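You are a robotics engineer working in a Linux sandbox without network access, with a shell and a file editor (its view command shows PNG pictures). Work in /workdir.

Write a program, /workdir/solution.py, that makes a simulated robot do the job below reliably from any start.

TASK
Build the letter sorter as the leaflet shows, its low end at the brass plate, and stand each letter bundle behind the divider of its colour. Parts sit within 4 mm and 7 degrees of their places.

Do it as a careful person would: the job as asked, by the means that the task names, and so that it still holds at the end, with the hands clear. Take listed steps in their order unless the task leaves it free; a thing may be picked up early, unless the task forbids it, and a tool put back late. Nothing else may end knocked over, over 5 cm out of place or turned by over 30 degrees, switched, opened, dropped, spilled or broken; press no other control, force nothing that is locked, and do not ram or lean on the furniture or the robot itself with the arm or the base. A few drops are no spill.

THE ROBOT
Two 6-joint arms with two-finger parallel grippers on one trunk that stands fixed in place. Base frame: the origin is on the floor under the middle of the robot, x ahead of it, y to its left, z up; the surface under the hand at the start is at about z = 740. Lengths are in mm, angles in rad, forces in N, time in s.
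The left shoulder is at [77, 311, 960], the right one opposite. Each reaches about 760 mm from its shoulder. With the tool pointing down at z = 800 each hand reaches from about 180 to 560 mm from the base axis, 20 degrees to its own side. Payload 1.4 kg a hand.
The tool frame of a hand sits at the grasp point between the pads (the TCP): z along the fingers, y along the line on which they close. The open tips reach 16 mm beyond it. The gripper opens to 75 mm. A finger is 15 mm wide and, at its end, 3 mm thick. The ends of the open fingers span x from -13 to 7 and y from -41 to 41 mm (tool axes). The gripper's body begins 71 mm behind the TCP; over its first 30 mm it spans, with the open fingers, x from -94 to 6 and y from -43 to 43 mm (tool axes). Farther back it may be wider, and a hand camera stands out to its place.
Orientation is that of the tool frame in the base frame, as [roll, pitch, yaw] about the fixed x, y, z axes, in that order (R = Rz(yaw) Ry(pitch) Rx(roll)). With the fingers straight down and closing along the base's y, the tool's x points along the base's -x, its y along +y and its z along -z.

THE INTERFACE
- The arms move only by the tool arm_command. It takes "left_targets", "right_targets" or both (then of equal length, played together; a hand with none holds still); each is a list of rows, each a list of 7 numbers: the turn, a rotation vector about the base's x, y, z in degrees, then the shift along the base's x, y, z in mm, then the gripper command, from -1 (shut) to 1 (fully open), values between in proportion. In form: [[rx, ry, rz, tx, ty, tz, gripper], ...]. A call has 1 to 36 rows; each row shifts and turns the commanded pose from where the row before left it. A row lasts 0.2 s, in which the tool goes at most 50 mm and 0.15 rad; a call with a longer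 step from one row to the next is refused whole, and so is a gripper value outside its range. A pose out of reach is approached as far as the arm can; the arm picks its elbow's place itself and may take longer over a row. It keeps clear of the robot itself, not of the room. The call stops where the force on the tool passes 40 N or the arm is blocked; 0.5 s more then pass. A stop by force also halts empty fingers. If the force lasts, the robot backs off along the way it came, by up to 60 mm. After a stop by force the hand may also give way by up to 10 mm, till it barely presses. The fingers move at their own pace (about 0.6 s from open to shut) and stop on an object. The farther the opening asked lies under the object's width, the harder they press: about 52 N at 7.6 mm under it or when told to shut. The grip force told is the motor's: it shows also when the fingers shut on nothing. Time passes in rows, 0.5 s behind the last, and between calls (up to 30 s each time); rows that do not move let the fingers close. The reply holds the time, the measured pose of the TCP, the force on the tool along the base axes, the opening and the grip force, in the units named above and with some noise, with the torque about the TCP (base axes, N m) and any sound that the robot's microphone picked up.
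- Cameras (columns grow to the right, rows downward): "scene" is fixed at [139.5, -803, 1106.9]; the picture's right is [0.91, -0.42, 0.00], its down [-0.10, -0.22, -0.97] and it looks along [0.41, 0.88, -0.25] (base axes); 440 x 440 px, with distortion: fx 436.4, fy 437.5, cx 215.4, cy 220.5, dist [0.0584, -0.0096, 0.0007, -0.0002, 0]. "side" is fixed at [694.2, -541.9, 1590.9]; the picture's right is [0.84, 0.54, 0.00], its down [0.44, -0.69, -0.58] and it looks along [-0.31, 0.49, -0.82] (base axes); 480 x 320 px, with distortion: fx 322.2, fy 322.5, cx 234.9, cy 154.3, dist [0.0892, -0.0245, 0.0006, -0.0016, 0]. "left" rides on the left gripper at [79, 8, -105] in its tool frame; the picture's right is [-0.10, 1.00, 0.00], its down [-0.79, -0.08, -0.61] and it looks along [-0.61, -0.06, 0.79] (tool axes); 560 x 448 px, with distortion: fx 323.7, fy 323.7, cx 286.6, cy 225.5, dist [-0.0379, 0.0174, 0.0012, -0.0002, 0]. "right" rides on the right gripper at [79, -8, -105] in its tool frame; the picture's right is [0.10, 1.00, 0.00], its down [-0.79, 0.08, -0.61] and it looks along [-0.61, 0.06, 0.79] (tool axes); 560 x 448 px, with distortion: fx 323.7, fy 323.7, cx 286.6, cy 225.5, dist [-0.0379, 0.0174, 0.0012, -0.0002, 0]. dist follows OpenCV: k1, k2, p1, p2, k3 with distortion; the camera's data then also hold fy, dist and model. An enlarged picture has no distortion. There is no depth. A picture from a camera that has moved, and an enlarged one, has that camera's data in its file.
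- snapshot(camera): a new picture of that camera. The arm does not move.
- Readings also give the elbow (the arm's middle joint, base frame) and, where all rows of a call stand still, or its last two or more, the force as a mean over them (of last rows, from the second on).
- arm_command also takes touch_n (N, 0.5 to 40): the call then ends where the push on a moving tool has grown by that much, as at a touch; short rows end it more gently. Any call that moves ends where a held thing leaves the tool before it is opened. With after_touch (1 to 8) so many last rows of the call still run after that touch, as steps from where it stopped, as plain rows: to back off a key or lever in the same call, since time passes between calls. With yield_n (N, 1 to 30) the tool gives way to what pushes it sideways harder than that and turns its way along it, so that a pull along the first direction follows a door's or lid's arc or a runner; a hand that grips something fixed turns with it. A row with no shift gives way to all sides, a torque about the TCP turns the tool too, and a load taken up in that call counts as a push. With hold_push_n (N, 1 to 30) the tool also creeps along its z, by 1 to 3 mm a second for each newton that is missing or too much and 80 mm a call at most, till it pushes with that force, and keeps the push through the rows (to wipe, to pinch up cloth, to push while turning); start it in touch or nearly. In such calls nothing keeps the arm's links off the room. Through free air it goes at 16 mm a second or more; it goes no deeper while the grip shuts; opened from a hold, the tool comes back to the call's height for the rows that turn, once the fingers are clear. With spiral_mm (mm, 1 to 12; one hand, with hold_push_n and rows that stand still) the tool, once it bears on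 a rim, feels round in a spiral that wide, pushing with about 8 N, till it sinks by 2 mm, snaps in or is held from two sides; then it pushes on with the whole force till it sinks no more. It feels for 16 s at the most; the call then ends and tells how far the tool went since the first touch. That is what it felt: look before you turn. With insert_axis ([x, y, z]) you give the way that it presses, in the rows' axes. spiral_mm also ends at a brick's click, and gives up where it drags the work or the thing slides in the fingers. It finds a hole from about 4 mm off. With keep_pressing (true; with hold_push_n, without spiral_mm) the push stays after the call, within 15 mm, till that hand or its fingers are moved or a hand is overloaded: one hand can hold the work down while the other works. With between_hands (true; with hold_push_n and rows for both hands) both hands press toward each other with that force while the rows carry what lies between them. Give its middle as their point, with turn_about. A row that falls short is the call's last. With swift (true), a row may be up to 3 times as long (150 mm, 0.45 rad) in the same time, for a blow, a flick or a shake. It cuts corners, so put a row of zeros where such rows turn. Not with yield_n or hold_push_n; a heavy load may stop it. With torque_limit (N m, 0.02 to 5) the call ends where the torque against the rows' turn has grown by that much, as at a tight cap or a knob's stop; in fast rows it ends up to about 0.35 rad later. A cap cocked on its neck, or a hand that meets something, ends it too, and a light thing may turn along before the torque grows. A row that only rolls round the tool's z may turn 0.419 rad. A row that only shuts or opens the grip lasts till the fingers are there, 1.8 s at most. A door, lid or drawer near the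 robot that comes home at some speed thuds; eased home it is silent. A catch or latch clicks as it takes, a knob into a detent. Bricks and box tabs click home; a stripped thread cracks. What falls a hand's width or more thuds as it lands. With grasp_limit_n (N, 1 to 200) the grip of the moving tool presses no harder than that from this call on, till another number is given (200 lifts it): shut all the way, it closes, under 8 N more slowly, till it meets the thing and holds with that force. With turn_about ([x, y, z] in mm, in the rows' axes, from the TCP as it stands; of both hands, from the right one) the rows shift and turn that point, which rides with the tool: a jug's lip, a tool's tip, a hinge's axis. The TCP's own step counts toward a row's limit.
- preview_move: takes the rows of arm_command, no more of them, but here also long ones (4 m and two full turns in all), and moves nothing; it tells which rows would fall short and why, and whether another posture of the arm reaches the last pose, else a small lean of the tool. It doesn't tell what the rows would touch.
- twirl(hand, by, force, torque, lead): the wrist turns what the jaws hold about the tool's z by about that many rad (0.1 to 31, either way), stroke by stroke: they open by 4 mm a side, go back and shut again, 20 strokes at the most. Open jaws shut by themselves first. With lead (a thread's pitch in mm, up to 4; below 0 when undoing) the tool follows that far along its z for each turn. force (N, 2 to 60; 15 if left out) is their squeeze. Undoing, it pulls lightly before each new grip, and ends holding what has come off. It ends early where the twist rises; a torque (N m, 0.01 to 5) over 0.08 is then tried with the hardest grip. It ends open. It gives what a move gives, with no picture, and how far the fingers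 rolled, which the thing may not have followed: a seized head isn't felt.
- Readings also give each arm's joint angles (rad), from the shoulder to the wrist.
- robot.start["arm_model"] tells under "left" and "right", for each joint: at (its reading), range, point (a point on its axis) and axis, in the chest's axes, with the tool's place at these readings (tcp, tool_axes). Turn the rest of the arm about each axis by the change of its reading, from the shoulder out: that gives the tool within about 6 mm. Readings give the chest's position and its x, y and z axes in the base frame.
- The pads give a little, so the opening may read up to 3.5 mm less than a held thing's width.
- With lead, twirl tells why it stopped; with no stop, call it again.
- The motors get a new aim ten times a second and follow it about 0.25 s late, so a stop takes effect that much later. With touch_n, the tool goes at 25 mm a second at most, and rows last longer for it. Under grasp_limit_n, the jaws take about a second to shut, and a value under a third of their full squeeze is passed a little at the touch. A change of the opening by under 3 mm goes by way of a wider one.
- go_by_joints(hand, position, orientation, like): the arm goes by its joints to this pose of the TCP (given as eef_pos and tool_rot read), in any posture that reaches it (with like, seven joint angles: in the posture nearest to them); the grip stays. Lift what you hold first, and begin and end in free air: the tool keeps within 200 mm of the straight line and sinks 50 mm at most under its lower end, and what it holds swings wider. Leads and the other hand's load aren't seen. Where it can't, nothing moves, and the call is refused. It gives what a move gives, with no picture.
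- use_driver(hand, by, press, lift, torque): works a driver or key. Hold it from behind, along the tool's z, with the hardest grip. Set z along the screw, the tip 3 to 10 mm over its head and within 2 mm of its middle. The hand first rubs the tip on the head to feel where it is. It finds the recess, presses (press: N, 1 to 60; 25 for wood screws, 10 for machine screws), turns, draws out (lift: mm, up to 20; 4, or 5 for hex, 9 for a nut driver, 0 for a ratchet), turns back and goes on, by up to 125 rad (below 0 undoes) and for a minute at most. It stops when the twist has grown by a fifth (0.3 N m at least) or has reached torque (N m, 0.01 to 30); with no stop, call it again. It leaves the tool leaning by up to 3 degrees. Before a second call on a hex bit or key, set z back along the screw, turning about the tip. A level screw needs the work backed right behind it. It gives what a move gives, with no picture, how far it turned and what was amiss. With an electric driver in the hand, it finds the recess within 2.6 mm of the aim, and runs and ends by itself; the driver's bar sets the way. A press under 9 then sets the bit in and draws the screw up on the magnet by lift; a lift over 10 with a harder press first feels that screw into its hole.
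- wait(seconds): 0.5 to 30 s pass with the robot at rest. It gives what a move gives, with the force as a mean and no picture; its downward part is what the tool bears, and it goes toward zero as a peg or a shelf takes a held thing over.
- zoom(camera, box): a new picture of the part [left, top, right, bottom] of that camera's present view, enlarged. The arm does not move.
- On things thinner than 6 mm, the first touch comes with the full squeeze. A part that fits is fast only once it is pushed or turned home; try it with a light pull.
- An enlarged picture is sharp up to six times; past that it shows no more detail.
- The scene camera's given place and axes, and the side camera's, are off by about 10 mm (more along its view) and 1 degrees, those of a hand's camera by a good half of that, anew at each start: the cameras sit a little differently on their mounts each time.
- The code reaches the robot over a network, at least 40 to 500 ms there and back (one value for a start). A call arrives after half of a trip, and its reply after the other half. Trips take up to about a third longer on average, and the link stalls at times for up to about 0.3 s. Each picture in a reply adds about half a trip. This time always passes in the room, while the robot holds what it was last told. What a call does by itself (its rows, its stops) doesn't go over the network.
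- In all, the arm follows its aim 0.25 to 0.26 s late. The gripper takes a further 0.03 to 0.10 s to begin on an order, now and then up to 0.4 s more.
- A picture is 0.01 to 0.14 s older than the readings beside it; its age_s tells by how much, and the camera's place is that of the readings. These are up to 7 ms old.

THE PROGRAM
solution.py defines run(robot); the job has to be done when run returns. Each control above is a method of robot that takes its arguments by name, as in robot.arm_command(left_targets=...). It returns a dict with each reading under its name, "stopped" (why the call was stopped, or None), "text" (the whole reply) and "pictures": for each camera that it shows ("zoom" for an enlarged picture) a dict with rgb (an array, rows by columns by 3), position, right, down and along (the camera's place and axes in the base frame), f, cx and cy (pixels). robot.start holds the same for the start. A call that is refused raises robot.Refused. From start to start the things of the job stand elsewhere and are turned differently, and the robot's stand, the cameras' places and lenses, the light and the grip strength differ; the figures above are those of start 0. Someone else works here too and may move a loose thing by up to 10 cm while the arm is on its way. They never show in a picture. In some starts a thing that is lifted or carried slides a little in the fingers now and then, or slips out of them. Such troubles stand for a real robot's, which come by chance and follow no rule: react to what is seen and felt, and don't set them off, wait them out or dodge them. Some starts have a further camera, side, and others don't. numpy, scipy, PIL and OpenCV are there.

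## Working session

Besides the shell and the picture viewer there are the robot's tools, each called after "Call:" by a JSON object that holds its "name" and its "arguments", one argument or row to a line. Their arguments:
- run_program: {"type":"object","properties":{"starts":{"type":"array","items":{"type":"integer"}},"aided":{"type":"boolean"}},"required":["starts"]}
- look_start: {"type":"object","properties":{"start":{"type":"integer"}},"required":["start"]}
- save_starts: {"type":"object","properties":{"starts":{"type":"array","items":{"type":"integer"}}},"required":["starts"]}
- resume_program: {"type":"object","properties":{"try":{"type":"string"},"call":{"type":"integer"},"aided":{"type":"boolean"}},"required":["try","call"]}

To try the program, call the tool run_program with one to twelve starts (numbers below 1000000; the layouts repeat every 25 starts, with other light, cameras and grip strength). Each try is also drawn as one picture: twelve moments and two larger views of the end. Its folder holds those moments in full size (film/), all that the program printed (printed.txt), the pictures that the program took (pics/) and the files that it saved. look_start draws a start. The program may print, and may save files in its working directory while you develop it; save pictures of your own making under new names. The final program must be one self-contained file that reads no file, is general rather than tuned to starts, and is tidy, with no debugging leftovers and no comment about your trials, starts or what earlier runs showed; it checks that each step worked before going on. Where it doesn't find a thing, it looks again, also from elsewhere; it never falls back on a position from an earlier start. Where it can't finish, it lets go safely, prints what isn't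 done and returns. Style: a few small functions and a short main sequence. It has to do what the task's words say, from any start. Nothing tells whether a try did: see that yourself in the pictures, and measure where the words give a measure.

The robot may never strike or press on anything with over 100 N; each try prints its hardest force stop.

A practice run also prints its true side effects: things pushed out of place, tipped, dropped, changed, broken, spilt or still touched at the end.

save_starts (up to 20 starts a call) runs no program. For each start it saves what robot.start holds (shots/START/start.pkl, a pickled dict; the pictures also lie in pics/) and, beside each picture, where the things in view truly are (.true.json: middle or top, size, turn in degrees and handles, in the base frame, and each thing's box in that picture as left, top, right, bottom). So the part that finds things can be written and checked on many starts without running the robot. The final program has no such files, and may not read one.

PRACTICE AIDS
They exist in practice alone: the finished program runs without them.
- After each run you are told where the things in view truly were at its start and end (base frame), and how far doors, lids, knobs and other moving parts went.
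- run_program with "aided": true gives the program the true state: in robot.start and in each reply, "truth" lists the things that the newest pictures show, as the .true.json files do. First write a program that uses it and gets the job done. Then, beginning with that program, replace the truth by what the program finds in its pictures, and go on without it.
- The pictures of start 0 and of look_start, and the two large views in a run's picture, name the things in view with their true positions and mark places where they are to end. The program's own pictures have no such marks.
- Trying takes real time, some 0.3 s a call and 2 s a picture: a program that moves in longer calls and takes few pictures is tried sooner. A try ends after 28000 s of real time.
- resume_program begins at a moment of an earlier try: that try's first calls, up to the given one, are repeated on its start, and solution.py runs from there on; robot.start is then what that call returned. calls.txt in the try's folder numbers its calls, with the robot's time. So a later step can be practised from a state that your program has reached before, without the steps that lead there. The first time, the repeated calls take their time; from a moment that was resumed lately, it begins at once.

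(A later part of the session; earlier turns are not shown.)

Call:
{"name": "run_program", "arguments": {
  "starts": [13,15,17,19],
  "aided": true
}}

```text
start 13: the program ran to its end; ended at 896 s after 315 calls; force stops 0; side effects: ls rail1 was dropped, not set down; ls letters1 was dropped, not set down; ls letters3 was dropped, not set down; ls letters2 was dropped, not set down; ls letters0 was dropped, not set down; picture: runs/024_start13/film.png
truly, at the start (base frame, mm): sorter plinth middle [486.0, -22.0, 752.0], turned 82.0 degrees; stepped rail middle [558.0, 234.0, 797.0], turned -93.0 degrees; stepped rail middle [595.0, 232.0, 797.0], turned -93.0 degrees; green divider middle [484.0, 237.0, 794.0], turned -93.0 degrees; yellow divider middle [373.0, 242.0, 794.0], turned -93.0 degrees; red divider middle [521.0, 235.0, 794.0], turned -93.0 degrees; blue divider middle [410.0, 241.0, 794.0], turned -93.0 degrees; black divider middle [447.0, 239.0, 794.0], turned -93.0 degrees; green letter bundle middle [566.0, -278.0, 793.0], turned -101.0 degrees; yellow letter bundle middle [452.0, -255.0, 793.0], turned -101.0 degrees; red letter bundle middle [622.0, -289.0, 793.0], turned -101.0 degrees; blue letter bundle middle [509.0, -267.0, 793.0], turned -101.0 degrees; letter holder middle [537.0, -272.0, 753.0], turned -101.0 degrees; board holder middle [484.0, 237.0, 751.0], turned -93.0 degrees
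truly, at the end (base frame, mm): sorter plinth middle [486.0, -22.0, 752.0], turned 82.0 degrees; stepped rail middle [503.0, 218.0, 808.0], turned -96.0 degrees; stepped rail middle [532.0, 226.0, 798.0], turned -96.0 degrees; green divider middle [451.0, 229.0, 794.0], turned -97.0 degrees; yellow divider middle [341.0, 241.0, 794.0], turned -97.0 degrees; red divider middle [488.0, 224.0, 794.0], turned -97.0 degrees; blue divider middle [378.0, 237.0, 794.0], turned -97.0 degrees; black divider middle [414.0, 233.0, 794.0], turned -97.0 degrees; green letter bundle middle [515.0, -276.0, 793.0], turned -101.0 degrees; yellow letter bundle middle [402.0, -250.0, 793.0], turned -101.0 degrees; red letter bundle middle [572.0, -286.0, 793.0], turned -102.0 degrees; blue letter bundle middle [460.0, -263.0, 793.0], turned -101.0 degrees; board holder middle [454.0, 228.0, 751.0], turned -97.0 degrees; sorter leaflet middle [758.0, 61.0, 873.0], turned -87.0 degrees; letter holder middle [488.0, -270.0, 753.0], turned -102.0 degrees
PRACTICE DROP 41 blue bundle
PRACTICE DROP 59 green bundle
PRACTICE DROP 77 red bundle
PRACTICE DROP 95 yellow bundle
PRACTICE DROP 113 second rail
  the board holder is not where it was
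  the board holder is not where it was
  the board holder is not where it was
  the board holder is not where it was
FAILED second rail
Trouble: the board holder is not where it was.
Trouble: the board holder is not where it was.
Trouble: the board holder is not where it was.
Trouble: the board holder is not where it was.
Trouble: the board holder is not where it was.
Trouble: the board holder is not where it was.
Trouble: the board holder is not where it was.
Trouble: the board holder is not where it was.
Trouble: the board holder is not where it was.
Trouble: the board holder is not where it was.
Trouble: the board holder is not where it was.
Trouble: the board holder is not where it was.
base)
<run_path>.Lost: the board holder is not where it was

calls 315 t 896.0 cpu 366

start 15: the program ran to its end; ended at 490 s after 148 calls; force stops 0; side effects: ls letters1 was dropped, not set down; ls letters3 was dropped, not set down; ls rail0 was dropped, not set down; ls letters2 was dropped, not set down; ls letters0 was dropped, not set down; picture: runs/024_start15/film.png
truly, at the start (base frame, mm): sorter plinth middle [532.0, -91.0, 752.0], turned -86.0 degrees; stepped rail middle [566.0, 176.0, 797.0], turned -98.0 degrees; stepped rail middle [603.0, 171.0, 797.0], turned -98.0 degrees; green divider middle [493.0, 186.0, 794.0], turned -98.0 degrees; yellow divider middle [383.0, 201.0, 794.0], turned -98.0 degrees; red divider middle [530.0, 181.0, 794.0], turned -98.0 degrees; blue divider middle [420.0, 196.0, 794.0], turned -98.0 degrees; black divider middle [456.0, 191.0, 794.0], turned -98.0 degrees; green letter bundle middle [555.0, -331.0, 793.0], turned -102.0 degrees; yellow letter bundle middle [441.0, -306.0, 793.0],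 turned -102.0 degrees; red letter bundle middle [611.0, -343.0, 793.0], turned -102.0 degrees; blue letter bundle middle [498.0, -319.0, 793.0], turned -102.0 degrees; letter holder middle [526.0, -325.0, 753.0], turned -102.0 degrees; board holder middle [493.0, 186.0, 751.0], turned -98.0 degrees
truly, at the end (base frame, mm): sorter plinth middle [532.0, -91.0, 752.0], turned -86.0 degrees; stepped rail middle [584.0, 179.0, 806.0], turned -98.0 degrees; stepped rail middle [606.0, 170.0, 797.0], turned -98.0 degrees; green divider middle [493.0, 186.0, 794.0], turned -98.0 degrees; yellow divider middle [383.0, 201.0, 794.0], turned -98.0 degrees; red divider middle [530.0, 181.0, 794.0], turned -98.0 degrees; blue divider middle [420.0, 196.0, 794.0], turned -98.0 degrees; black divider middle [456.0, 191.0, 794.0], turned -98.0 degrees; green letter bundle middle [509.0, -329.0, 793.0], turned -103.0 degrees; yellow letter bundle middle [397.0, -301.0, 793.0], turned -103.0 degrees; red letter bundle middle [566.0, -341.0, 793.0], turned -103.0 degrees; blue letter bundle middle [452.0, -317.0, 793.0], turned -102.0 degrees; board holder middle [493.0, 186.0, 751.0], turned -98.0 degrees; letter holder middle [481.0, -323.0, 753.0], turned -103.0 degrees
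PRACTICE DROP 41 blue bundle
PRACTICE DROP 59 green bundle
PRACTICE DROP 77 red bundle
PRACTICE DROP 95 yellow bundle
PRACTICE DROP 116 second rail
  the second rail lies where it cannot be gripped
  the second rail lies where it cannot be gripped
  the second rail lies where it cannot be gripped
  the second rail lies where it cannot be gripped
FAILED second rail
Trouble: there is no room to grip the first rail.
Trouble: there is no room to grip the first rail.
Trouble: there is no room to grip the first rail.
Trouble: there is no room to grip the first rail.
Trouble: there is no room to grip the first rail.
Trouble: there is no room to grip the first rail.
Trouble: there is no room to grip the first rail.
Trouble: there is no room to grip the first rail.
Trouble: there is no room to grip the first rail.
Trouble: there is no room to grip the first rail.
Trouble: there is no room to grip the first rail.
Trouble: there is no room to grip the first rail.
<run_path>.Trouble: there is no room to grip the first rail

calls 148 t 489.5 cpu 257

start 17: the program ran to its end; ended at 1161 s after 366 calls; force stops 0; side effects: ls rail1 was dropped, not set down; ls rail0 was dropped, not set down; ls letters0 was dropped, not set down; ls letters1 was dropped, not set down; ls letters3 was dropped, not set down; picture: runs/024_start17/film.png
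truly, at the start (base frame, mm): sorter plinth middle [523.0, -67.0, 752.0], turned -86.0 degrees; stepped rail middle [565.0, 181.0, 797.0], turned -88.0 degrees; stepped rail middle [602.0, 182.0, 797.0], turned -88.0 degrees; green divider middle [491.0, 178.0, 794.0], turned -88.0 degrees; yellow divider middle [380.0, 175.0, 794.0], turned -88.0 degrees; red divider middle [528.0, 180.0, 794.0], turned -88.0 degrees; blue divider middle [417.0, 176.0, 794.0], turned -88.0 degrees; black divider middle [454.0, 177.0, 794.0], turned -88.0 degrees; green letter bundle middle [530.0, -282.0, 793.0], turned -82.0 degrees; yellow letter bundle middle [416.0, -299.0, 793.0], turned -82.0 degrees; red letter bundle middle [588.0, -274.0, 793.0], turned -82.0 degrees; blue letter bundle middle [473.0, -290.0, 793.0], turned -82.0 degrees; letter holder middle [502.0, -286.0, 753.0], turned -82.0 degrees; board holder middle [491.0, 178.0, 751.0], turned -88.0 degrees
truly, at the end (base frame, mm): sorter plinth middle [523.0, -67.0, 752.0], turned -86.0 degrees; stepped rail middle [566.0, 179.0, 797.0], turned -88.0 degrees; stepped rail middle [519.0, -21.0, 767.0], turned -144.0 degrees; green divider middle [491.0, 178.0, 794.0], turned -88.0 degrees; yellow divider middle [379.0, 175.0, 794.0], turned -88.0 degrees; red divider middle [528.0, 179.0, 794.0], turned -88.0 degrees; blue divider middle [418.0, 176.0, 794.0], turned -88.0 degrees; black divider middle [454.0, 177.0, 794.0], turned -88.0 degrees; green letter bundle middle [511.0, -285.0, 793.0], turned -83.0 degrees; yellow letter bundle middle [395.0, -298.0, 793.0], turned -83.0 degrees; red letter bundle middle [613.0, -272.0, 769.0], turned -83.0 degrees; blue letter bundle middle [452.0, -291.0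, 793.0], turned -83.0 degrees; sorter leaflet middle [795.0, -58.0, 873.0], turned -96.0 degrees; board holder middle [492.0, 178.0, 751.0], turned -88.0 degrees; letter holder middle [482.0, -288.0, 753.0], turned -83.0 degrees
PRACTICE DROP 41 blue bundle
PRACTICE DROP 59 green bundle
PRACTICE DROP 77 red bundle
  the red bundle lies where it cannot be gripped
  the red bundle lies where it cannot be gripped
  the red bundle lies where it cannot be gripped
  the red bundle lies where it cannot be gripped
FAILED red bundle
PRACTICE DROP 119 yellow bundle
PRACTICE DROP 139 second rail
  the left hand has been held up on its way
  the second rail is not where it should be
  the right arm has come to the end of its reach
  the right arm has come to the end of its reach
FAILED second rail
Trouble: the board holder is not where it was.
Trouble: the right arm has come to the end of its reach.
Trouble: the first rail is not where it should be.
Trouble: the right arm has come to the end of its reach.
Trouble: the first rail is not where it should be.
Trouble: the left arm has come to the end of its reach.
Trouble: the first rail is not where it should be.
Trouble: the left arm has come to the end of its reach.
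Trouble: the left arm has come to the end of its reach.
Trouble: the left hand has been held up on its way.
Trouble: the left arm has come to the end of its reach.
Trouble: the first rail is not where it should be.
run_path>.Missing: the first rail is not where it should be

calls 366 t 1160.7 cpu 629

start 19: the program ran to its end; ended at 909 s after 265 calls; force stops 0; side effects: ls letters2 was dropped, not set down; ls rail1 was dropped, not set down; ls rail0 was dropped, not set down; ls letters1 was dropped, not set down; ls letters0 was dropped, not set down; picture: runs/024_start19/film.png
truly, at the start (base frame, mm): sorter plinth middle [404.0, -119.0, 752.0], turned -76.0 degrees; stepped rail middle [543.0, 176.0, 797.0], turned -95.0 degrees; stepped rail middle [580.0, 173.0, 797.0], turned -95.0 degrees; green divider middle [469.0, 183.0, 794.0], turned -95.0 degrees; yellow divider middle [358.0, 192.0, 794.0], turned -95.0 degrees; red divider middle [506.0, 179.0, 794.0], turned -95.0 degrees; blue divider middle [395.0, 189.0, 794.0], turned -95.0 degrees; black divider middle [432.0, 186.0, 794.0], turned -95.0 degrees; green letter bundle middle [446.0, -354.0, 793.0], turned -86.0 degrees; yellow letter bundle middle [330.0, -362.0, 793.0], turned -86.0 degrees; red letter bundle middle [504.0, -351.0, 793.0], turned -86.0 degrees; blue letter bundle middle [388.0, -358.0, 793.0], turned -86.0 degrees; letter holder middle [417.0, -356.0, 753.0], turned -86.0 degrees; board holder middle [469.0, 183.0, 751.0], turned -95.0 degrees; sorter leaflet middle [718.0, -198.0, 873.0], turned -87.0 degrees
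truly, at the end (base frame, mm): sorter plinth middle [404.0, -119.0, 752.0], turned -76.0 degrees; stepped rail middle [402.0, -245.0, 762.0], turned -1.0 degrees; stepped rail middle [658.0, 141.0, 743.0], turned -99.0 degrees; green divider middle [469.0, 183.0, 794.0], turned -95.0 degrees; yellow divider middle [359.0, 192.0, 794.0], turned -95.0 degrees; red divider middle [506.0, 179.0, 794.0], turned -95.0 degrees; blue divider middle [395.0, 189.0, 794.0], turned -95.0 degrees; black divider middle [432.0, 186.0, 794.0], turned -95.0 degrees; green letter bundle middle [447.0, -357.0, 793.0], turned -87.0 degrees; yellow letter bundle middle [331.0, -361.0, 793.0], turned -86.0 degrees; red letter bundle middle [544.0, -348.0, 770.0], turned -87.0 degrees; blue letter bundle middle [389.0, -358.0, 793.0], turned -86.0 degrees; board holder middle [469.0, 183.0, 751.0], turned -95.0 degrees; letter holder middle [417.0, -356.0, 753.0], turned -86.0 degrees
PRACTICE DROP 27 blue bundle
PRACTICE DROP 68 green bundle
PRACTICE DROP 86 red bundle
  the red bundle lies where it cannot be gripped
  the red bundle lies where it cannot be gripped
  the red bundle lies where it cannot be gripped
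  the red bundle lies where it cannot be gripped
FAILED red bundle
PRACTICE DROP 128 yellow bundle
PRACTICE DROP 146 second rail
  the second rail is not where it should be
  the second rail is not where it should be
  the second rail is not where it should be
  the second rail is not where it should be
FAILED second rail
PRACTICE DROP 227 first rail
  the first rail lies where it cannot be gripped
  the first rail lies where it cannot be gripped
  the first rail lies where it cannot be gripped
  the first rail lies where it cannot be gripped
FAILED first rail
calls 265 t 909.1 cpu 519
```

```bash
cd /workdir; ls; ls runs | tail -20; wc -l src/*.py; cat dev/build.sh
```

```text
__pycache__
dev
pics
runs
shots
solution.py
src
start0
020_start1
020_start10
020_start13
020_start14
020_start15
020_start16
020_start17
020_start18
020_start19
020_start20
021_start14
022_start18
023_start1
023_start13
023_start15
023_start16
024_start13
024_start15
024_start17
024_start19
  247 src/a_geom.py
  198 src/b_vision.py
  165 src/c_hand.py
   97 src/d_scene.py
  214 src/e_see.py
  142 src/f_plan.py
  187 src/g_handle.py
  300 src/h_fetch.py
  114 src/i_job.py
 1664 total
#!/bin/bash
# usage: build.sh extra files...
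cd /workdir
cat src/[a-z]_*.py > solution.py
for f in "$@"; do echo >> solution.py; echo >> solution.py; cat dev/$f.py >> solution.py; done
python3 -m py_compile solution.py && wc -l solution.py
```

```bash
cd /workdir; cat src/a_*.py src/b_*.py src/c_*.py
```

```text
import re
from contextlib import suppress
from itertools import product
from types import SimpleNamespace

import cv2
import numpy as np
from scipy.spatial.transform import Rotation

inv, norm = np.linalg.inv, np.linalg.norm
X, Y, Z = np.eye(3)
FLAT = np.array([0, 0, 1, 1, 1, 0])  # the part of a step that keeps a thing on the table


# ---------------------------------------------------------------- poses (4 x 4, mm and degrees)

def pose(place=(0, 0, 0), turn=(0, 0, 0)):
    T = np.eye(4)
    T[:3, :3] = Rotation.from_rotvec(turn, degrees=True).as_matrix()
    T[:3, 3] = place
    return T


def stepped(T, step):
    """T turned about its own origin by step[:3] and shifted by step[3:], both in the base's axes."""
    S = pose(turn=step[:3]) @ T
    S[..., :3, 3] = T[..., :3, 3] + step[3:]
    return S


def step_to(A, B):
    """The step that takes pose A to pose B."""
    return np.r_[Rotation.from_matrix(B[:3, :3] @ A[:3, :3].T).as_rotvec(degrees=True), B[:3, 3] - A[:3, 3]]


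def near(A, B, distance, angle):
    step = step_to(A, B)
    return norm(step[3:]) < distance and norm(step[:3]) < angle


def shifted(T, by):
    return pose(by) @ T


def apply(T, points):
    return np.asarray(points, float) @ T[:3, :3].T + T[:3, 3]


def bearing(v):
    return np.degrees(np.arctan2(v[1], v[0]))


def on_table(x, y, yaw):
    return pose((x, y, TABLE), Z * yaw)


def columns(rows):
    return [np.array(column) for column in zip(*rows)]


def unit(v):
    return v / np.maximum(norm(v, axis=-1, keepdims=True), 1e-9)


# ---------------------------------------------------------------- the things and their shapes

TABLE = 740
GROOVE_FLOOR, SLOT_FLOOR = 10, 8  # in the plinth and in the holders
# log(red / green), log(blue / green), and the tolerance of each
TINTS = {'table': (-.14, .15, .06, .06), 'wood': (.26, -.33, .09, .14), 'rail': (.25, -.34, .11, .15),
         'red': (.66, -.13, .2, .14), 'green': (-.39, -.33, .15, .12), 'yellow': (.11, -.68, .08, .19),
         'blue': (-.24, .29, .13, .14), 'black': (0, .08, .13, .13), 'paper': (.01, -.07, .09, .1),
         'finger': (0, 0, .3, .35)}
STUFF = list(TINTS)
TABLE_COLOUR = 130 * np.exp([TINTS['table'][0], 0, TINTS['table'][1]])
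SLOT_X, STEP_Z = np.arange(-80, 81, 40), np.arange(42, 99, 14)  # a rail's slots, and the height of the step before each
BAND = 40  # half the width of a bundle's coloured band
BOARD_SLOTS, BOARD_KIT = np.arange(-3, 4) * 37, ['yellow', 'blue', 'black', 'green', 'red']  # the rails follow
LETTER_SLOTS, LETTER_KIT = np.arange(-1.5, 2) * 58, ['yellow', 'blue', 'green', 'red']
LEAFLET = ['green', 'yellow', 'red', 'blue', 'black']  # the dividers, from the low end up
DIVIDER_ORDER, BUNDLE_ORDER = ['black', 'blue', 'red', 'green', 'yellow'], ['red', 'blue', 'green', 'yellow']


class Shape:
    """A solid as boxes (to hide or hit things), coloured spots (to find it) and edge samples (to fit it).

    A spot is a point, its normal and its stuff. A sample is a point, a direction, the normals and the stuffs of its
    faces a and b, whether it shows between them, and its length. Seen from outside, a lies left of the direction.
    """

    def __init__(self):
        self.boxes, self.spots, self.samples = np.zeros((0, 2, 3)), np.zeros((0, 7)), np.zeros((0, 16))

    def points(self):
        """Points along its edges, and the corners and middles of its boxes."""
        shares = np.indices((3, 3, 3)).reshape(3, -1).T / 2
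        return np.r_[self.samples[::2, :3], (self.boxes[:, :1] * (1 - shares) + self.boxes[:, 1:] * shares).reshape(-1, 3)]

    def box(self, low, high, stuff=None):
        low, high = np.sort([low, high], axis=0)
        self.boxes = np.r_[self.boxes, [[low, high]]]
        for normal in (X, -X, Y, -Y, Z) if stuff else ():
            self.patch(np.where(normal > 0, high, low), np.where(normal < 0, low, high), normal, stuff)

    def patch(self, low, high, normal, stuff, pitch=18):
        counts = np.round(np.subtract(high, low) / pitch).astype(int) + np.equal(low, high)
        points = low + np.subtract(high, low) * (np.indices(counts).reshape(3, -1).T + .5) / np.maximum(counts, 1)
        self.spots = np.r_[self.spots, np.c_[points, np.tile([*normal, STUFF.index(stuff)], (len(points), 1))]]

    def edge(self, p, q, a, b, stuff, other=None, crease=True, pitch=4):
        """An edge between faces with the normals a and b; with other, a border of paint on one face."""
        p, q = np.array(p, float), np.array(q, float)
        if np.cross(a, b) @ (q - p) < -1e-6:
            p, q = q, p
        count = max(2, round(norm(q - p) / pitch))
        rest = np.r_[unit(q - p), a, b, STUFF.index(stuff), STUFF.index(other or stuff), crease, min(4, norm(q - p) / count)]
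        points = p + np.outer((np.arange(count) + .5) / count, q - p)
        self.samples = np.r_[self.samples, np.c_[points, np.tile(rest, (count, 1))]]

    def prism(self, outline, half, stuff):
        """A board of thickness 2 * half with an anticlockwise outline in x and z."""
        points = np.array([(x, 0, z) for x, z in outline], float)
        sides = np.roll(points, -1, axis=0) - points
        normals = unit(np.cross(Y, sides))
        for i, (p, side, out) in enumerate(zip(points, sides, normals)):
            if norm(side) > 7:
                for sign in (-1, 1):
                    self.edge(p + sign * half * Y, p + side + sign * half * Y, out, sign * Y, stuff)
            if np.cross(sides[i - 1], side) @ Y < 0:
                self.edge(p - half * Y, p + half * Y, normals[i - 1], out, stuff, crease=normals[i - 1] @ out < .1)


def base_shape(length, width, height, slots, halves, slot_length, across):
    """A wooden base with chamfered slots, of the given half widths and distances from its middle along the axis across."""
    shape, corner, top = Shape(), np.array([length / 2, width / 2, 0]), height * Z
    shape.box(-corner, corner + top - 2 * Z, 'wood')
    for out in (X, Y, -X, -Y):
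        along = np.cross(Z, out)
        p, q = (out - along) * corner, (out + along) * corner
        shape.edge(p + top, q + top, out, Z, 'wood')
        shape.edge(q, q + top, out, along, 'wood')
        shape.patch(*np.sort([p + 12 * out, q + 12 * out], axis=0), Z, 'table', pitch=9)
    reach = np.cross(across, Z) * slot_length / 2
    for at, slot_half in zip(slots, halves):
        for sign in (-1, 1):
            lip = (at + sign * slot_half) * across + top - 1.5 * Z
            shape.edge(lip - reach, lip + reach, unit(Z - sign * across), -sign * across, 'wood', pitch=8)
            end = at * across + sign * reach + top
            shape.edge(end - across * slot_half, end + across * slot_half, Z, -sign * unit(reach), 'wood')
    return shape


def rail_shape():
    """A rail with its low end at -x."""
    shape = Shape()
    outline = [(-94, 2), (-92, 0), (92, 0), (94, 2)]
    ends = np.r_[-94, np.c_[SLOT_X - 2.6, SLOT_X + 2.6].ravel(), 94].reshape(6, 2)
    for i in range(5, -1, -1):
        (left, right), top = ends[i], STEP_Z[min(i, 4)]
        outline += [(right, top - 2), (right - 2, top), (left + 2, top), (left, top - 2)]
        shape.box((left, -3, 0), (right, 3, top), 'rail')
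        if i:
            outline += [(left, STEP_Z[i - 1] - 14), (left - 5.2, STEP_Z[i - 1] - 14)]
            shape.box((left - 7, -3, 0), (left + 2, 3, STEP_Z[i - 1] - 14))
    shape.prism(outline, 3, 'rail')
    return shape


def divider_shape(colour):
    shape = Shape()
    notch = [(-6.6, 0), (-3.6, 3), (-3.6, 12), (3.6, 12), (3.6, 3), (6.6, 0)]
    corner = [(70 + 10 * np.cos(a), 82 + 10 * np.sin(a)) for a in np.linspace(0, np.pi / 2, 5)]
    outline = [(-80, 3), (-77, 0)] + [(x + at, z) for at in (-50, 50) for x, z in notch] + [(77, 0), (80, 3)]
    shape.prism(outline + corner + [(-x, z) for x, z in corner[::-1]], 2, colour)
    shape.box((-80, -2, 0), (80, 2, 92), colour)
    if colour != 'black':
        shape.spots[(abs(shape.spots[:, 0]) < 40) & (shape.spots[:, 2] > 68), 6] = STUFF.index('paper')
        for sign in (-1, 1):
            label = [(sign * x, -2 * sign, z) for x, z in ((-40, 68), (40, 68), (40, 86), (-40, 86))]
            for i in range(4):
                shape.edge(label[i - 1], label[i], -sign * Y, -sign * Y, 'paper', colour)
    return shape


def bundle_shape(colour):
    shape = Shape()
    shape.prism([(-70, 0), (70, 0), (70, 90), (-70, 90)], 11, 'paper')
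    shape.box((-70, -11, 0), (70, 11, 90), 'paper')
    shape.samples[abs(shape.samples[:, 0]) < BAND, 12:14] = STUFF.index(colour)
    shape.spots[abs(shape.spots[:, 0]) < BAND, 6] = STUFF.index(colour)
    for sign in (-1, 1):
        loop = [(sign * BAND, sign * y, z) for y, z in ((-11, 0), (-11, 90), (11, 90), (11, 0))]
        for i, out in enumerate((-sign * Y, Z, sign * Y)):
            shape.edge(loop[i], loop[i + 1], out, out, colour, 'paper')
    return shape


def hand_shape(opening, camera=False):
    """Fingers, body and wrist in the tool frame, with or without the camera on its bracket."""
    shape = Shape()
    for sign in (-1, 1):
        for tip, root, back, thick in ((16, 7, -14, 3.6), (7, 0, -19, 5), (0, -14, -29, 8), (-14, -22, -35, 10.5),
                                       (-22, -30, -41, 13.5), (-30, -36, -46, 16), (-36, -58, -70, 25)):
            shape.box((back, sign * (opening / 2 - 1), root), (9, sign * (opening / 2 + thick), tip))
    shape.box((-94, -50, -101), (6, 50, -58))
    shape.box((-78, -34, -275), (-10, 34, -101))
    if camera:
        shape.box((10, -25, -125), (100, 25, -88))
    return shape


def finger_outlines():
    """The outlines of the open fingers as their hand's camera sees them, in the tool frame."""
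    shape, toward = Shape(), unit(X - Z)
    outline = np.array([(8, 57.5, -46.5), (8, 44.1, -14.5), (8, 41.5, .5), (8, 38.5, 14.5), (8, 37.5, 14.5),
                        (-5.5, 37.5, 14.5), (-21.1, 37.5, -5.5), (-34.6, 37.5, -26.5)])
    for line in (outline[::-1], outline * (1, -1, 1)):
        for p, q in zip(line, line[1:]):
            shape.edge(p, q, toward, -toward, 'finger')
    return shape


def first_hit(eye, points, solids):
    """The share of the way from the eye to each point at which one of the solids, a list of (shape, pose), is met."""
    first = np.full(len(points), np.inf)
    for shape, T in solids:
        start = apply(inv(T), eye)
        ray = apply(inv(T), points)[:, None] - start
        ray[abs(ray) < 1e-6] = 1e-6
        low, high = (shape.boxes[:, 0] + .4 - start) / ray, (shape.boxes[:, 1] - .4 - start) / ray
        enter, leave = np.minimum(low, high).max(-1), np.maximum(low, high).min(-1)
        first = np.minimum(first, np.where((enter < leave) & (enter > 0), enter, np.inf).min(-1))
    return first


def pierced(eye, points, solids):
    return first_hit(eye, points, solids) < 1


def clearance(points, solids):
    """The distance of each point from the solids, below zero inside."""
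    gap = np.inf
    for shape, T in solids:
        local = apply(inv(T), points)[..., None, :]
        outside = np.maximum(shape.boxes[:, 0] - local, local - shape.boxes[:, 1])
        gap = np.minimum(gap, (norm(np.maximum(outside, 0), axis=-1) + np.minimum(outside.max(-1), 0)).min(-1))
    return gap


# ---------------------------------------------------------------- fitting shapes to pictures

def camera_pose(picture):
    T = pose(picture['position'])
    T[:3, :3] = Rotation.from_matrix(np.c_[picture['right'], picture['down'], picture['along']]).as_matrix()
    return T


def tint(rgb):
    logs = np.log(rgb + 4)
    return logs[..., [0, 2]] - logs[..., [1]]


def likeness(rgb, stuff):
    """How much colours look like the stuff (an index into STUFF), from 0 to 1."""
    model = np.array(list(TINTS.values()), np.float32)[stuff]
    return np.exp(-.5 * (((tint(rgb) - model[..., :2]) / model[..., 2:]) ** 2).sum(-1))


class View:
    """An undistorted picture with the pose T of its camera, and the solids that ride on the camera."""

    def __init__(self, picture, T, balance=1, riders=()):
        self.rgb = cv2.GaussianBlur(picture['rgb'].astype(np.float32), (0, 0), .6) * np.float32(balance)
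        self.f, self.centre, self.T = picture['f'], np.array([picture['cx'], picture['cy']]), T
        self.size, self.riders = np.array(self.rgb.shape[1::-1]), riders

    def project(self, points):
        local = apply(inv(self.T), points)
        return local[..., :2] / np.maximum(local[..., 2:], 1) * self.f + self.centre

    def inside(self, pixels):
        return ((pixels > 3) & (pixels < self.size - 4)).all(-1)

    def hidden(self, points, solids):
        return pierced(self.T[:3, 3], points, [(shape, self.T @ T) for shape, T in self.riders] + solids)

    def coarse(self):
        """For cells of four pixels square: their likeness to each stuff, and their points at a depth of 1 mm."""
        small = cv2.resize(self.rgb, self.size // 4, interpolation=cv2.INTER_AREA)
        pixels = np.indices(small.shape[:2]).reshape(2, -1).T[:, ::-1] * 4 + 1.5
        points = apply(self.T, np.c_[(pixels - self.centre) / self.f, np.ones(len(pixels))])
        return np.stack([likeness(small, stuff).ravel() for stuff in range(len(STUFF))]), points

    def cells(self, points):
        """The coarse cells that show the points; for those outside the picture, the last cell."""
        pixels = self.project(points)
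        return np.where(self.inside(pixels), pixels.astype(int) // 4 @ (1, self.size[0] // 4), -1)

    def colours(self, pixels):
        pixels = pixels.astype(np.float32)
        return cv2.remap(self.rgb, pixels[..., 0], pixels[..., 1], cv2.INTER_LINEAR, borderMode=cv2.BORDER_REPLICATE)


def visible_edges(view, shape, T, solids):
    """The edge samples of a shape at T that the view should show, in the base frame."""
    s = shape.samples.copy()
    s[:, :3] = apply(T, s[:, :3])
    s[:, 3:12] = (s[:, 3:12].reshape(-1, 3) @ T[:3, :3].T).reshape(-1, 9)
    grazing = np.where((s[:, 6:9] == s[:, 9:12]).all(1, keepdims=True), .2, .05)
    facing = np.einsum('nfk,nk->nf', s[:, 6:12].reshape(-1, 2, 3), unit(view.T[:3, 3] - s[:, :3])) > grazing
    keep = facing.any(1) & (~facing.all(1) | (s[:, 14] > 0)) & view.inside(view.project(s[:, :3]))
    keep[keep] = ~view.hidden(s[keep, :3], solids)
    return np.c_[s[keep], facing[keep]]


def edge_candidates(view, s, radius):
    """Across each sample: the offsets (px) and strengths of the likeliest edges, and px per mm of motion."""
    pixel = view.project(s[:, :3])
    along = view.project(s[:, :3] + s[:, 3:6]) - pixel
    length, along = norm(along, axis=1) * s[:, 15], unit(along)
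    across = along[:, ::-1] * (1, -1)
    line = pixel[:, None] + np.arange(-radius - 4, radius + 5)[:, None] * across[:, None]
    rgb = sum(view.colours(line + k * along[:, None]) for k in (-1, 0, 1)) / 3
    change = rgb[:, 3:-1] - rgb[:, 1:-3]
    slope = np.sqrt(change.mean(-1) ** 2 + 4 * change.var(-1))
    before, here, after = slope[:, 1:-3], slope[:, 2:-2], slope[:, 3:-1]
    peak = (here > before) & (here >= after) & view.inside(line[:, 4:-4])
    offset = np.arange(-radius, radius + 1) + .5 * (before - after) / np.minimum(before - 2 * here + after, -1e-6)
    side_a, side_b = rgb[:, 6:-2], rgb[:, 2:-6]
    contrast = (here / (rgb[:, 4:-4].mean(-1) + 15)) ** 2
    strength = peak * contrast / (contrast + .008)
    stuff, facing = s[:, 12:14].astype(int), s[:, 16:18] > 0
    for face, (near, far) in enumerate(((side_a, rgb[:, 8:]), (side_b, rgb[:, :-8]))):
        alike = np.maximum(likeness(near, stuff[:, [face]]), .7 * likeness(far, stuff[:, [face]]))
        strength *= np.where(facing[:, [face]], .1 + .9 * alike, 1)
    # Between two faces of one colour, the one that faces upward is the brighter.
    upward = np.where(facing.all(1), s[:, 8] - s[:, 11], (facing[:, 0] & (s[:, 8] > .6)) * 1. - (facing[:, 1] & (s[:, 11] > .6)))
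    darker = (side_a - side_b).sum(-1) * (upward * (abs(upward) > .5))[:, None] < 0
    strength *= np.where(darker & (norm(tint(side_a) - tint(side_b), axis=-1) < .25), .2, 1)
    best = np.argsort(-strength, axis=1)[:, :min(8, 2 + radius // 3)]
    gradient = np.stack([((view.project(s[:, :3] + .01 * axis) - pixel) * across).sum(1) * 100 for axis in (X, Y, Z)], 1)
    offset = np.take_along_axis(np.where(peak, offset, 1e3), best, 1)
    return offset, np.take_along_axis(strength, best, 1), gradient, np.minimum(length / 4, 1)


def motion_rows(points, gradient, T):
    """Px of edge motion per degree and mm that the pose T, which carries the points, moves in its own axes."""
    return np.c_[np.radians(np.cross(points - T[:3, 3], gradient)) @ T[:3, :3], gradient @ T[:3, :3]]


def solve(J, offset, strength, weight, stiffness, pull, starts, widths):
    """The step that best lays the samples on candidate edges, searched from many starts with narrowing windows."""
    steps = starts
    for width in widths:
        miss = offset - (steps @ J.T)[..., None]
        match = strength / (1 + (miss / width) ** 2) ** 2
        choice = match.argmax(-1)[..., None]
        miss, match = (np.take_along_axis(v, choice, -1)[..., 0] for v in (miss, match))
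        score = match @ weight - .1 * (((steps @ stiffness) - 2 * pull) * steps).sum(1)
        w = match * weight / max(1, width / 2) ** 2
        normal = (J.T * w[:, None]) @ J + stiffness
        steps = steps + np.linalg.solve(normal, ((w * miss) @ J + pull - steps @ stiffness)[..., None])[..., 0]
    return steps[score.argmax()]


def own_step(T, other):
    """The turn and shift from T to the other pose, in T's own axes."""
    return step_to(np.eye(4), inv(T) @ other)


def belief_terms(free, beliefs):
    """Normal equations of the beliefs: (thing, expected pose, spread, what it rides on or None)."""
    stiffness, pull = np.zeros((6 * len(free),) * 2), np.zeros(6 * len(free))
    for thing, expected, spread, carrier in beliefs:
        rows = np.zeros((6, len(free), 6))
        rows[:, free.index(thing)] = np.eye(6)
        if carrier in free:
            R, lever = expected[:3, :3].T, np.radians(np.cross(np.eye(3), expected[:3, 3])).T
            rows[:, free.index(carrier)] = -np.block([[R, 0 * R], [R @ lever, R]])
        rows = rows.reshape(6, -1) / np.c_[list(spread)]
        stiffness += rows.T @ rows
        pull += rows.T @ (own_step(thing.T, expected if carrier is None else carrier.T @ expected) / spread)
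    return stiffness, pull


def fit(views, things, solids, beliefs, radii):
    """Moves the views and things that the beliefs name until the things' edges lie on those in the pictures.

    One round for each search radius (px). Notes each thing's share of matched edges, and returns that of all.
    """
    free = list(dict.fromkeys(belief[0] for belief in beliefs))
    random, blocks = np.random.default_rng(0), []
    for thing in things:
        thing.share = 0
    for radius in radii:
        blocks, owner = [], []
        for view in views:
            for index, thing in enumerate(things):
                s = visible_edges(view, thing.shape, thing.T, [(solid.shape, solid.T) for solid in solids])
                if len(s):
                    offset, strength, gradient, weight = edge_candidates(view, s, radius)
                    J = np.zeros((len(s), len(free), 6))
                    for mover, sign in ((thing, 1), (view, -1)):
                        if mover in free:
                            J[:, free.index(mover)] = sign * motion_rows(s[:, :3], gradient, mover.T)
                    blocks.append((J.reshape(len(s), -1), offset, strength, weight))
                    owner += [index] * len(s)
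        if not blocks:
            break
        J, offset, strength, weight = (np.concatenate(column) for column in zip(*blocks))
        stiffness, pull = belief_terms(free, beliefs)
        starts, some, widths = np.zeros((1, len(pull))), slice(None), [2.5, 2, 1.5, 1.5, 1.5, 1.5]
        if radius > 5:
            spread = inv(stiffness + J.T @ J / len(J) / (radius / 3) ** 2)
            starts = random.multivariate_normal(starts[0], spread, 4 * radius) * np.c_[np.linspace(0, 1.3, 4 * radius)]
            some = slice(None, None, 1 + len(J) // 600)
            widths = list(np.geomspace(radius / 5 + 1, 2, 9)) + [2, 2]
        step = solve(J[some], offset[some], strength[some], weight[some], stiffness, pull, starts, widths)
        for mover, own in zip(free, step.reshape(-1, 6)):
            mover.T = mover.T @ pose(own[3:], own[:3])
    if not blocks:
        return 0
    matched = ((abs(offset - (J @ step)[:, None]) < 1.3) & (strength > .15)).any(1) * weight
    hits, counts = (np.bincount(owner, values, len(things)) for values in (matched, weight))
    for thing, share in zip(things, hits / (counts + 3)):
        thing.share = share
    return hits.sum() / (counts.sum() + 10)


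def place_all(movers, poses):
    for mover, T in zip(movers, poses):
        mover.T = T


def best_fit(views, things, solids, belief, *rounds):
    """Fits the one mover of the belief with each list of radii in turn, till most edges match, and keeps the best."""
    mover, trials = belief[0], []
    start = mover.T
    for radii in rounds:
        mover.T = start
        trials.append((fit(views, things, solids, [belief], radii), mover.T))
        if trials[-1][0] > .85:
            break
    share, mover.T = max(trials, key=lambda trial: trial[0])
    return share


# ---------------------------------------------------------------- the hands

DOWN = pose(turn=180 * Y)  # fingers down, camera toward the robot
UPPER_ARM, FOREARM = 264, 252.2
HAND_CORNERS = np.array([(x, y, z) for x, z in ((0, 16), (-94, -58), (95, -90)) for y in (-40, 40)])


class Trouble(Exception):
    """A step has not worked."""


def posture(shoulder, T):
    """How far (mm) tool poses lie within an arm's reach, and the swing, pitch, lean and roll (degrees) that they take."""
    wrist = T[..., :3, 3] + T[..., :3, :3] @ (-44, 0, -166.3) - shoulder
    swing = np.arctan2(wrist[..., 1], wrist[..., 0])
    cos, sin = np.cos(swing)[..., None], np.sin(swing)[..., None]
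    x, y, up = (T[..., i, :3] * (-1, 1, -1) for i in range(3))
    ahead, aside = cos * x + sin * y, cos * y - sin * x
    pitch, roll = np.arctan2(ahead[..., 2], up[..., 2]), np.arctan2(aside[..., 0], aside[..., 1])
    out, high = norm(wrist[..., :2], axis=-1) + 74 * np.sin(pitch) - 20, wrist[..., 2] + 74 * np.cos(pitch)
    span = np.hypot(out, high)
    elbow = np.arccos(np.clip((span ** 2 - UPPER_ARM ** 2 - FOREARM ** 2) / (2 * UPPER_ARM * FOREARM), -1, 1))
    lift = np.arctan2(out, high) - np.arctan2(FOREARM * np.sin(elbow), UPPER_ARM + FOREARM * np.cos(elbow))
    bend = pitch + 2.9 - lift - elbow
    margins = [511 - span, span - 200, out - 60, 200 * (1.46 - abs(bend))]
    return np.min(margins, axis=0), np.degrees([swing, pitch, -np.arcsin(aside[..., 2].clip(-1, 1)), roll])


class Hand:
    """One arm. Its tool is told to be at aim and read to be at read; the pictures show it at T."""

    def __init__(self, robot, name):
        self.robot, self.name, self.side = robot, name, 1 if name == 'left' else -1
        self.shoulder = np.array([60, 300 * self.side, 960])
        self.error, self.balance, self.opening = np.zeros(6), np.ones(3), 75
        self.part = self.hold = None  # what it carries, and that thing's pose in the tool frame
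        self.note(robot.start)
        self.aim, self.lens = self.read, robot.start['pictures'][name]
        self.given_mount = self.mount = inv(self.read) @ camera_pose(self.lens)

    @property
    def T(self):
        return stepped(self.read, self.error)

    def note(self, reply):
        self.read = pose(reply[f'{self.name}_eef_pos'])
        self.read[:3, :3] = Rotation.from_euler('xyz', reply[f'{self.name}_tool_rot']).as_matrix()
        self.width, self.force = reply[f'{self.name}_gripper_width'], reply[f'{self.name}_ft_force']
        self.shape = hand_shape(self.width)
        self.carry_along()

    def seen_from(self, view):
        self.error = step_to(self.read, view.T @ inv(self.mount))
        self.carry_along()

    def carry_along(self):
        if self.part:
            self.part.T = self.T @ self.hold

    def posture(self, T):
        return posture(self.shoulder, stepped(T, -self.error))

    def reach(self, T):
        margin, (_, _, lean, roll) = self.posture(T)
        return np.min([margin, 7 * (113 - abs(roll)), 7 * (70 - abs(lean))], axis=0)

    def outline(self):
        """The points of the tool frame that may hang lowest."""
        return np.r_[HAND_CORNERS, apply(self.hold, self.part.corners)] if self.part else HAND_CORNERS

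    def eased(self, T, margin=0):
        """T, leaned out or in about the foot of what it carries as far as it takes to bring it into reach."""
        foot, outline = apply(T, self.hold[:3, 3] if self.part else 16 * Z), self.outline()
        axis, floor = unit(np.cross(foot - self.shoulder, Z)), apply(T, outline)[:, 2].min()
        trials = []
        for lean in sorted(np.r_[-20:6:.5, 6:60:2], key=abs):
            leaned = pose(foot, axis * lean) @ shifted(T, -foot)
            trials.append(shifted(leaned, Z * (floor - apply(leaned, outline)[:, 2].min())))
            if self.posture(trials[-1])[0] > margin:
                break
        return trials[self.posture(np.array(trials))[0].argmax()]

    def command(self, steps):
        rows = [[*map(float, step), self.opening / 37.5 - 1] for step in steps]
        try:
            reply = self.robot.arm_command(**{f'{self.name}_targets': rows})
        except self.robot.Refused as refusal:
            raise Trouble(f'a move of the {self.name} hand was refused: {refusal}')
        self.note(reply)
        if reply['stopped']:
            self.aim = self.read
            raise Trouble(f'the {self.name} hand was {reply["stopped"].split(";")[0]}')
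        short = re.search(rf'{self.name} hand out of reach.*?row (\d+)', reply['text'])
        for step in steps[:short and int(short[1])]:
            self.aim = stepped(self.aim, step)
        if short:
            self.relax(pace=30)
            raise Trouble(f'the {self.name} arm has come to the end of its reach')

    def follow(self, poses, pace):
        """Moves by the steps from one pose to the next, at pace (mm a row)."""
        steps, readings = [], [stepped(T, -self.error) for T in poses]
        for step in map(step_to, [self.read] + readings, readings):
            count = int(np.ceil(max(norm(step[3:]), 4 * norm(step[:3]), .1) / pace))
            steps += [step / count] * count
        for chunk in np.array_split(steps + [np.zeros(6)], len(steps) // 36 + 1):
            self.command(chunk)

    def relax(self, pace=8):
        """Takes the aim back to where the tool is, so that the soft joints no longer pull."""
        self.follow([stepped(stepped(self.read, step_to(self.aim, self.read)), self.error)], pace)

    def go(self, *goals, pace=10):
        """Moves straight from one goal to the next."""
        path = []
        for start, goal in zip((self.T,) + goals, goals):
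            step = step_to(start, goal)
            path += [stepped(start, step * share) for share in np.linspace(0, 1, 2 + int(norm(step[3:]) / 20))[1:]]
        self.follow([self.eased(T) for T in path], pace)

    def raised(self, T, height):
        return shifted(T, Z * max(0, height - apply(T, self.outline())[:, 2].min()))

    def travel(self, goal, height):
        """Moves up, and across to above the goal, with everything that it carries above height."""
        rise = self.raised(self.T, height)[2, 3] - self.T[2, 3]
        path = [shifted(self.T, Z * up) for up in np.linspace(0, rise, 1 + int(np.ceil(rise / 20)))]
        start, end = (np.r_[T[:3, 3], posture(self.shoulder, T)[1]] for T in (self.T, goal))
        count = 2 + int(max(norm((end - start)[:3]), 4 * norm((end - start)[3:])) / 26)
        for *place, swing, pitch, lean, roll in np.linspace(start, end, count):
            T = pose(place, swing * Z) @ pose(turn=pitch * Y) @ pose(turn=lean * X) @ pose(turn=roll * Z) @ DOWN
            path.append(self.raised(T, height))
        path = [self.eased(T, margin=min(index, 8)) for index, T in enumerate(path)]
        self.follow(path, pace=30)
        if not near(self.T, path[-1], 20, 6):
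            self.relax()
            raise Trouble(f'the {self.name} hand has been held up on its way')
        self.aim = self.read

    def grip(self, opening):
        """Opens or shuts the fingers and returns how wide they then stand."""
        self.opening = opening
        self.command(np.zeros((3, 6)))
        return self.width

    def look(self, focus=None):
        """A view through the hand's camera, enlarged on the points in focus."""
        whole = View(self.lens, self.T @ self.mount)
        box = np.array([(0, 0), whole.size])
        if focus is not None:
            pixels = whole.project(focus)
            box = np.clip([pixels.min(0) - 15, pixels.max(0) + 15], [[0], [80]], whole.size - [[80], [0]])
        picture = self.robot.zoom(camera=self.name, box=box.ravel().tolist())['pictures']['zoom']
        self.read = camera_pose(picture) @ inv(self.given_mount)
        return View(picture, self.T @ self.mount, self.balance, [(self.shape, inv(self.mount))])

    def aimed(self, eye, target):
        """The tool pose with the camera at eye that shows the target in the open, beyond the fingertips."""
        along = unit(np.subtract(target, eye))
        right = unit(np.cross(Z, along))
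        camera = pose(eye)
        camera[:3, :3] = np.c_[right, np.cross(along, right), along]
        return camera @ pose(turn=-17 * X) @ inv(self.mount)
```

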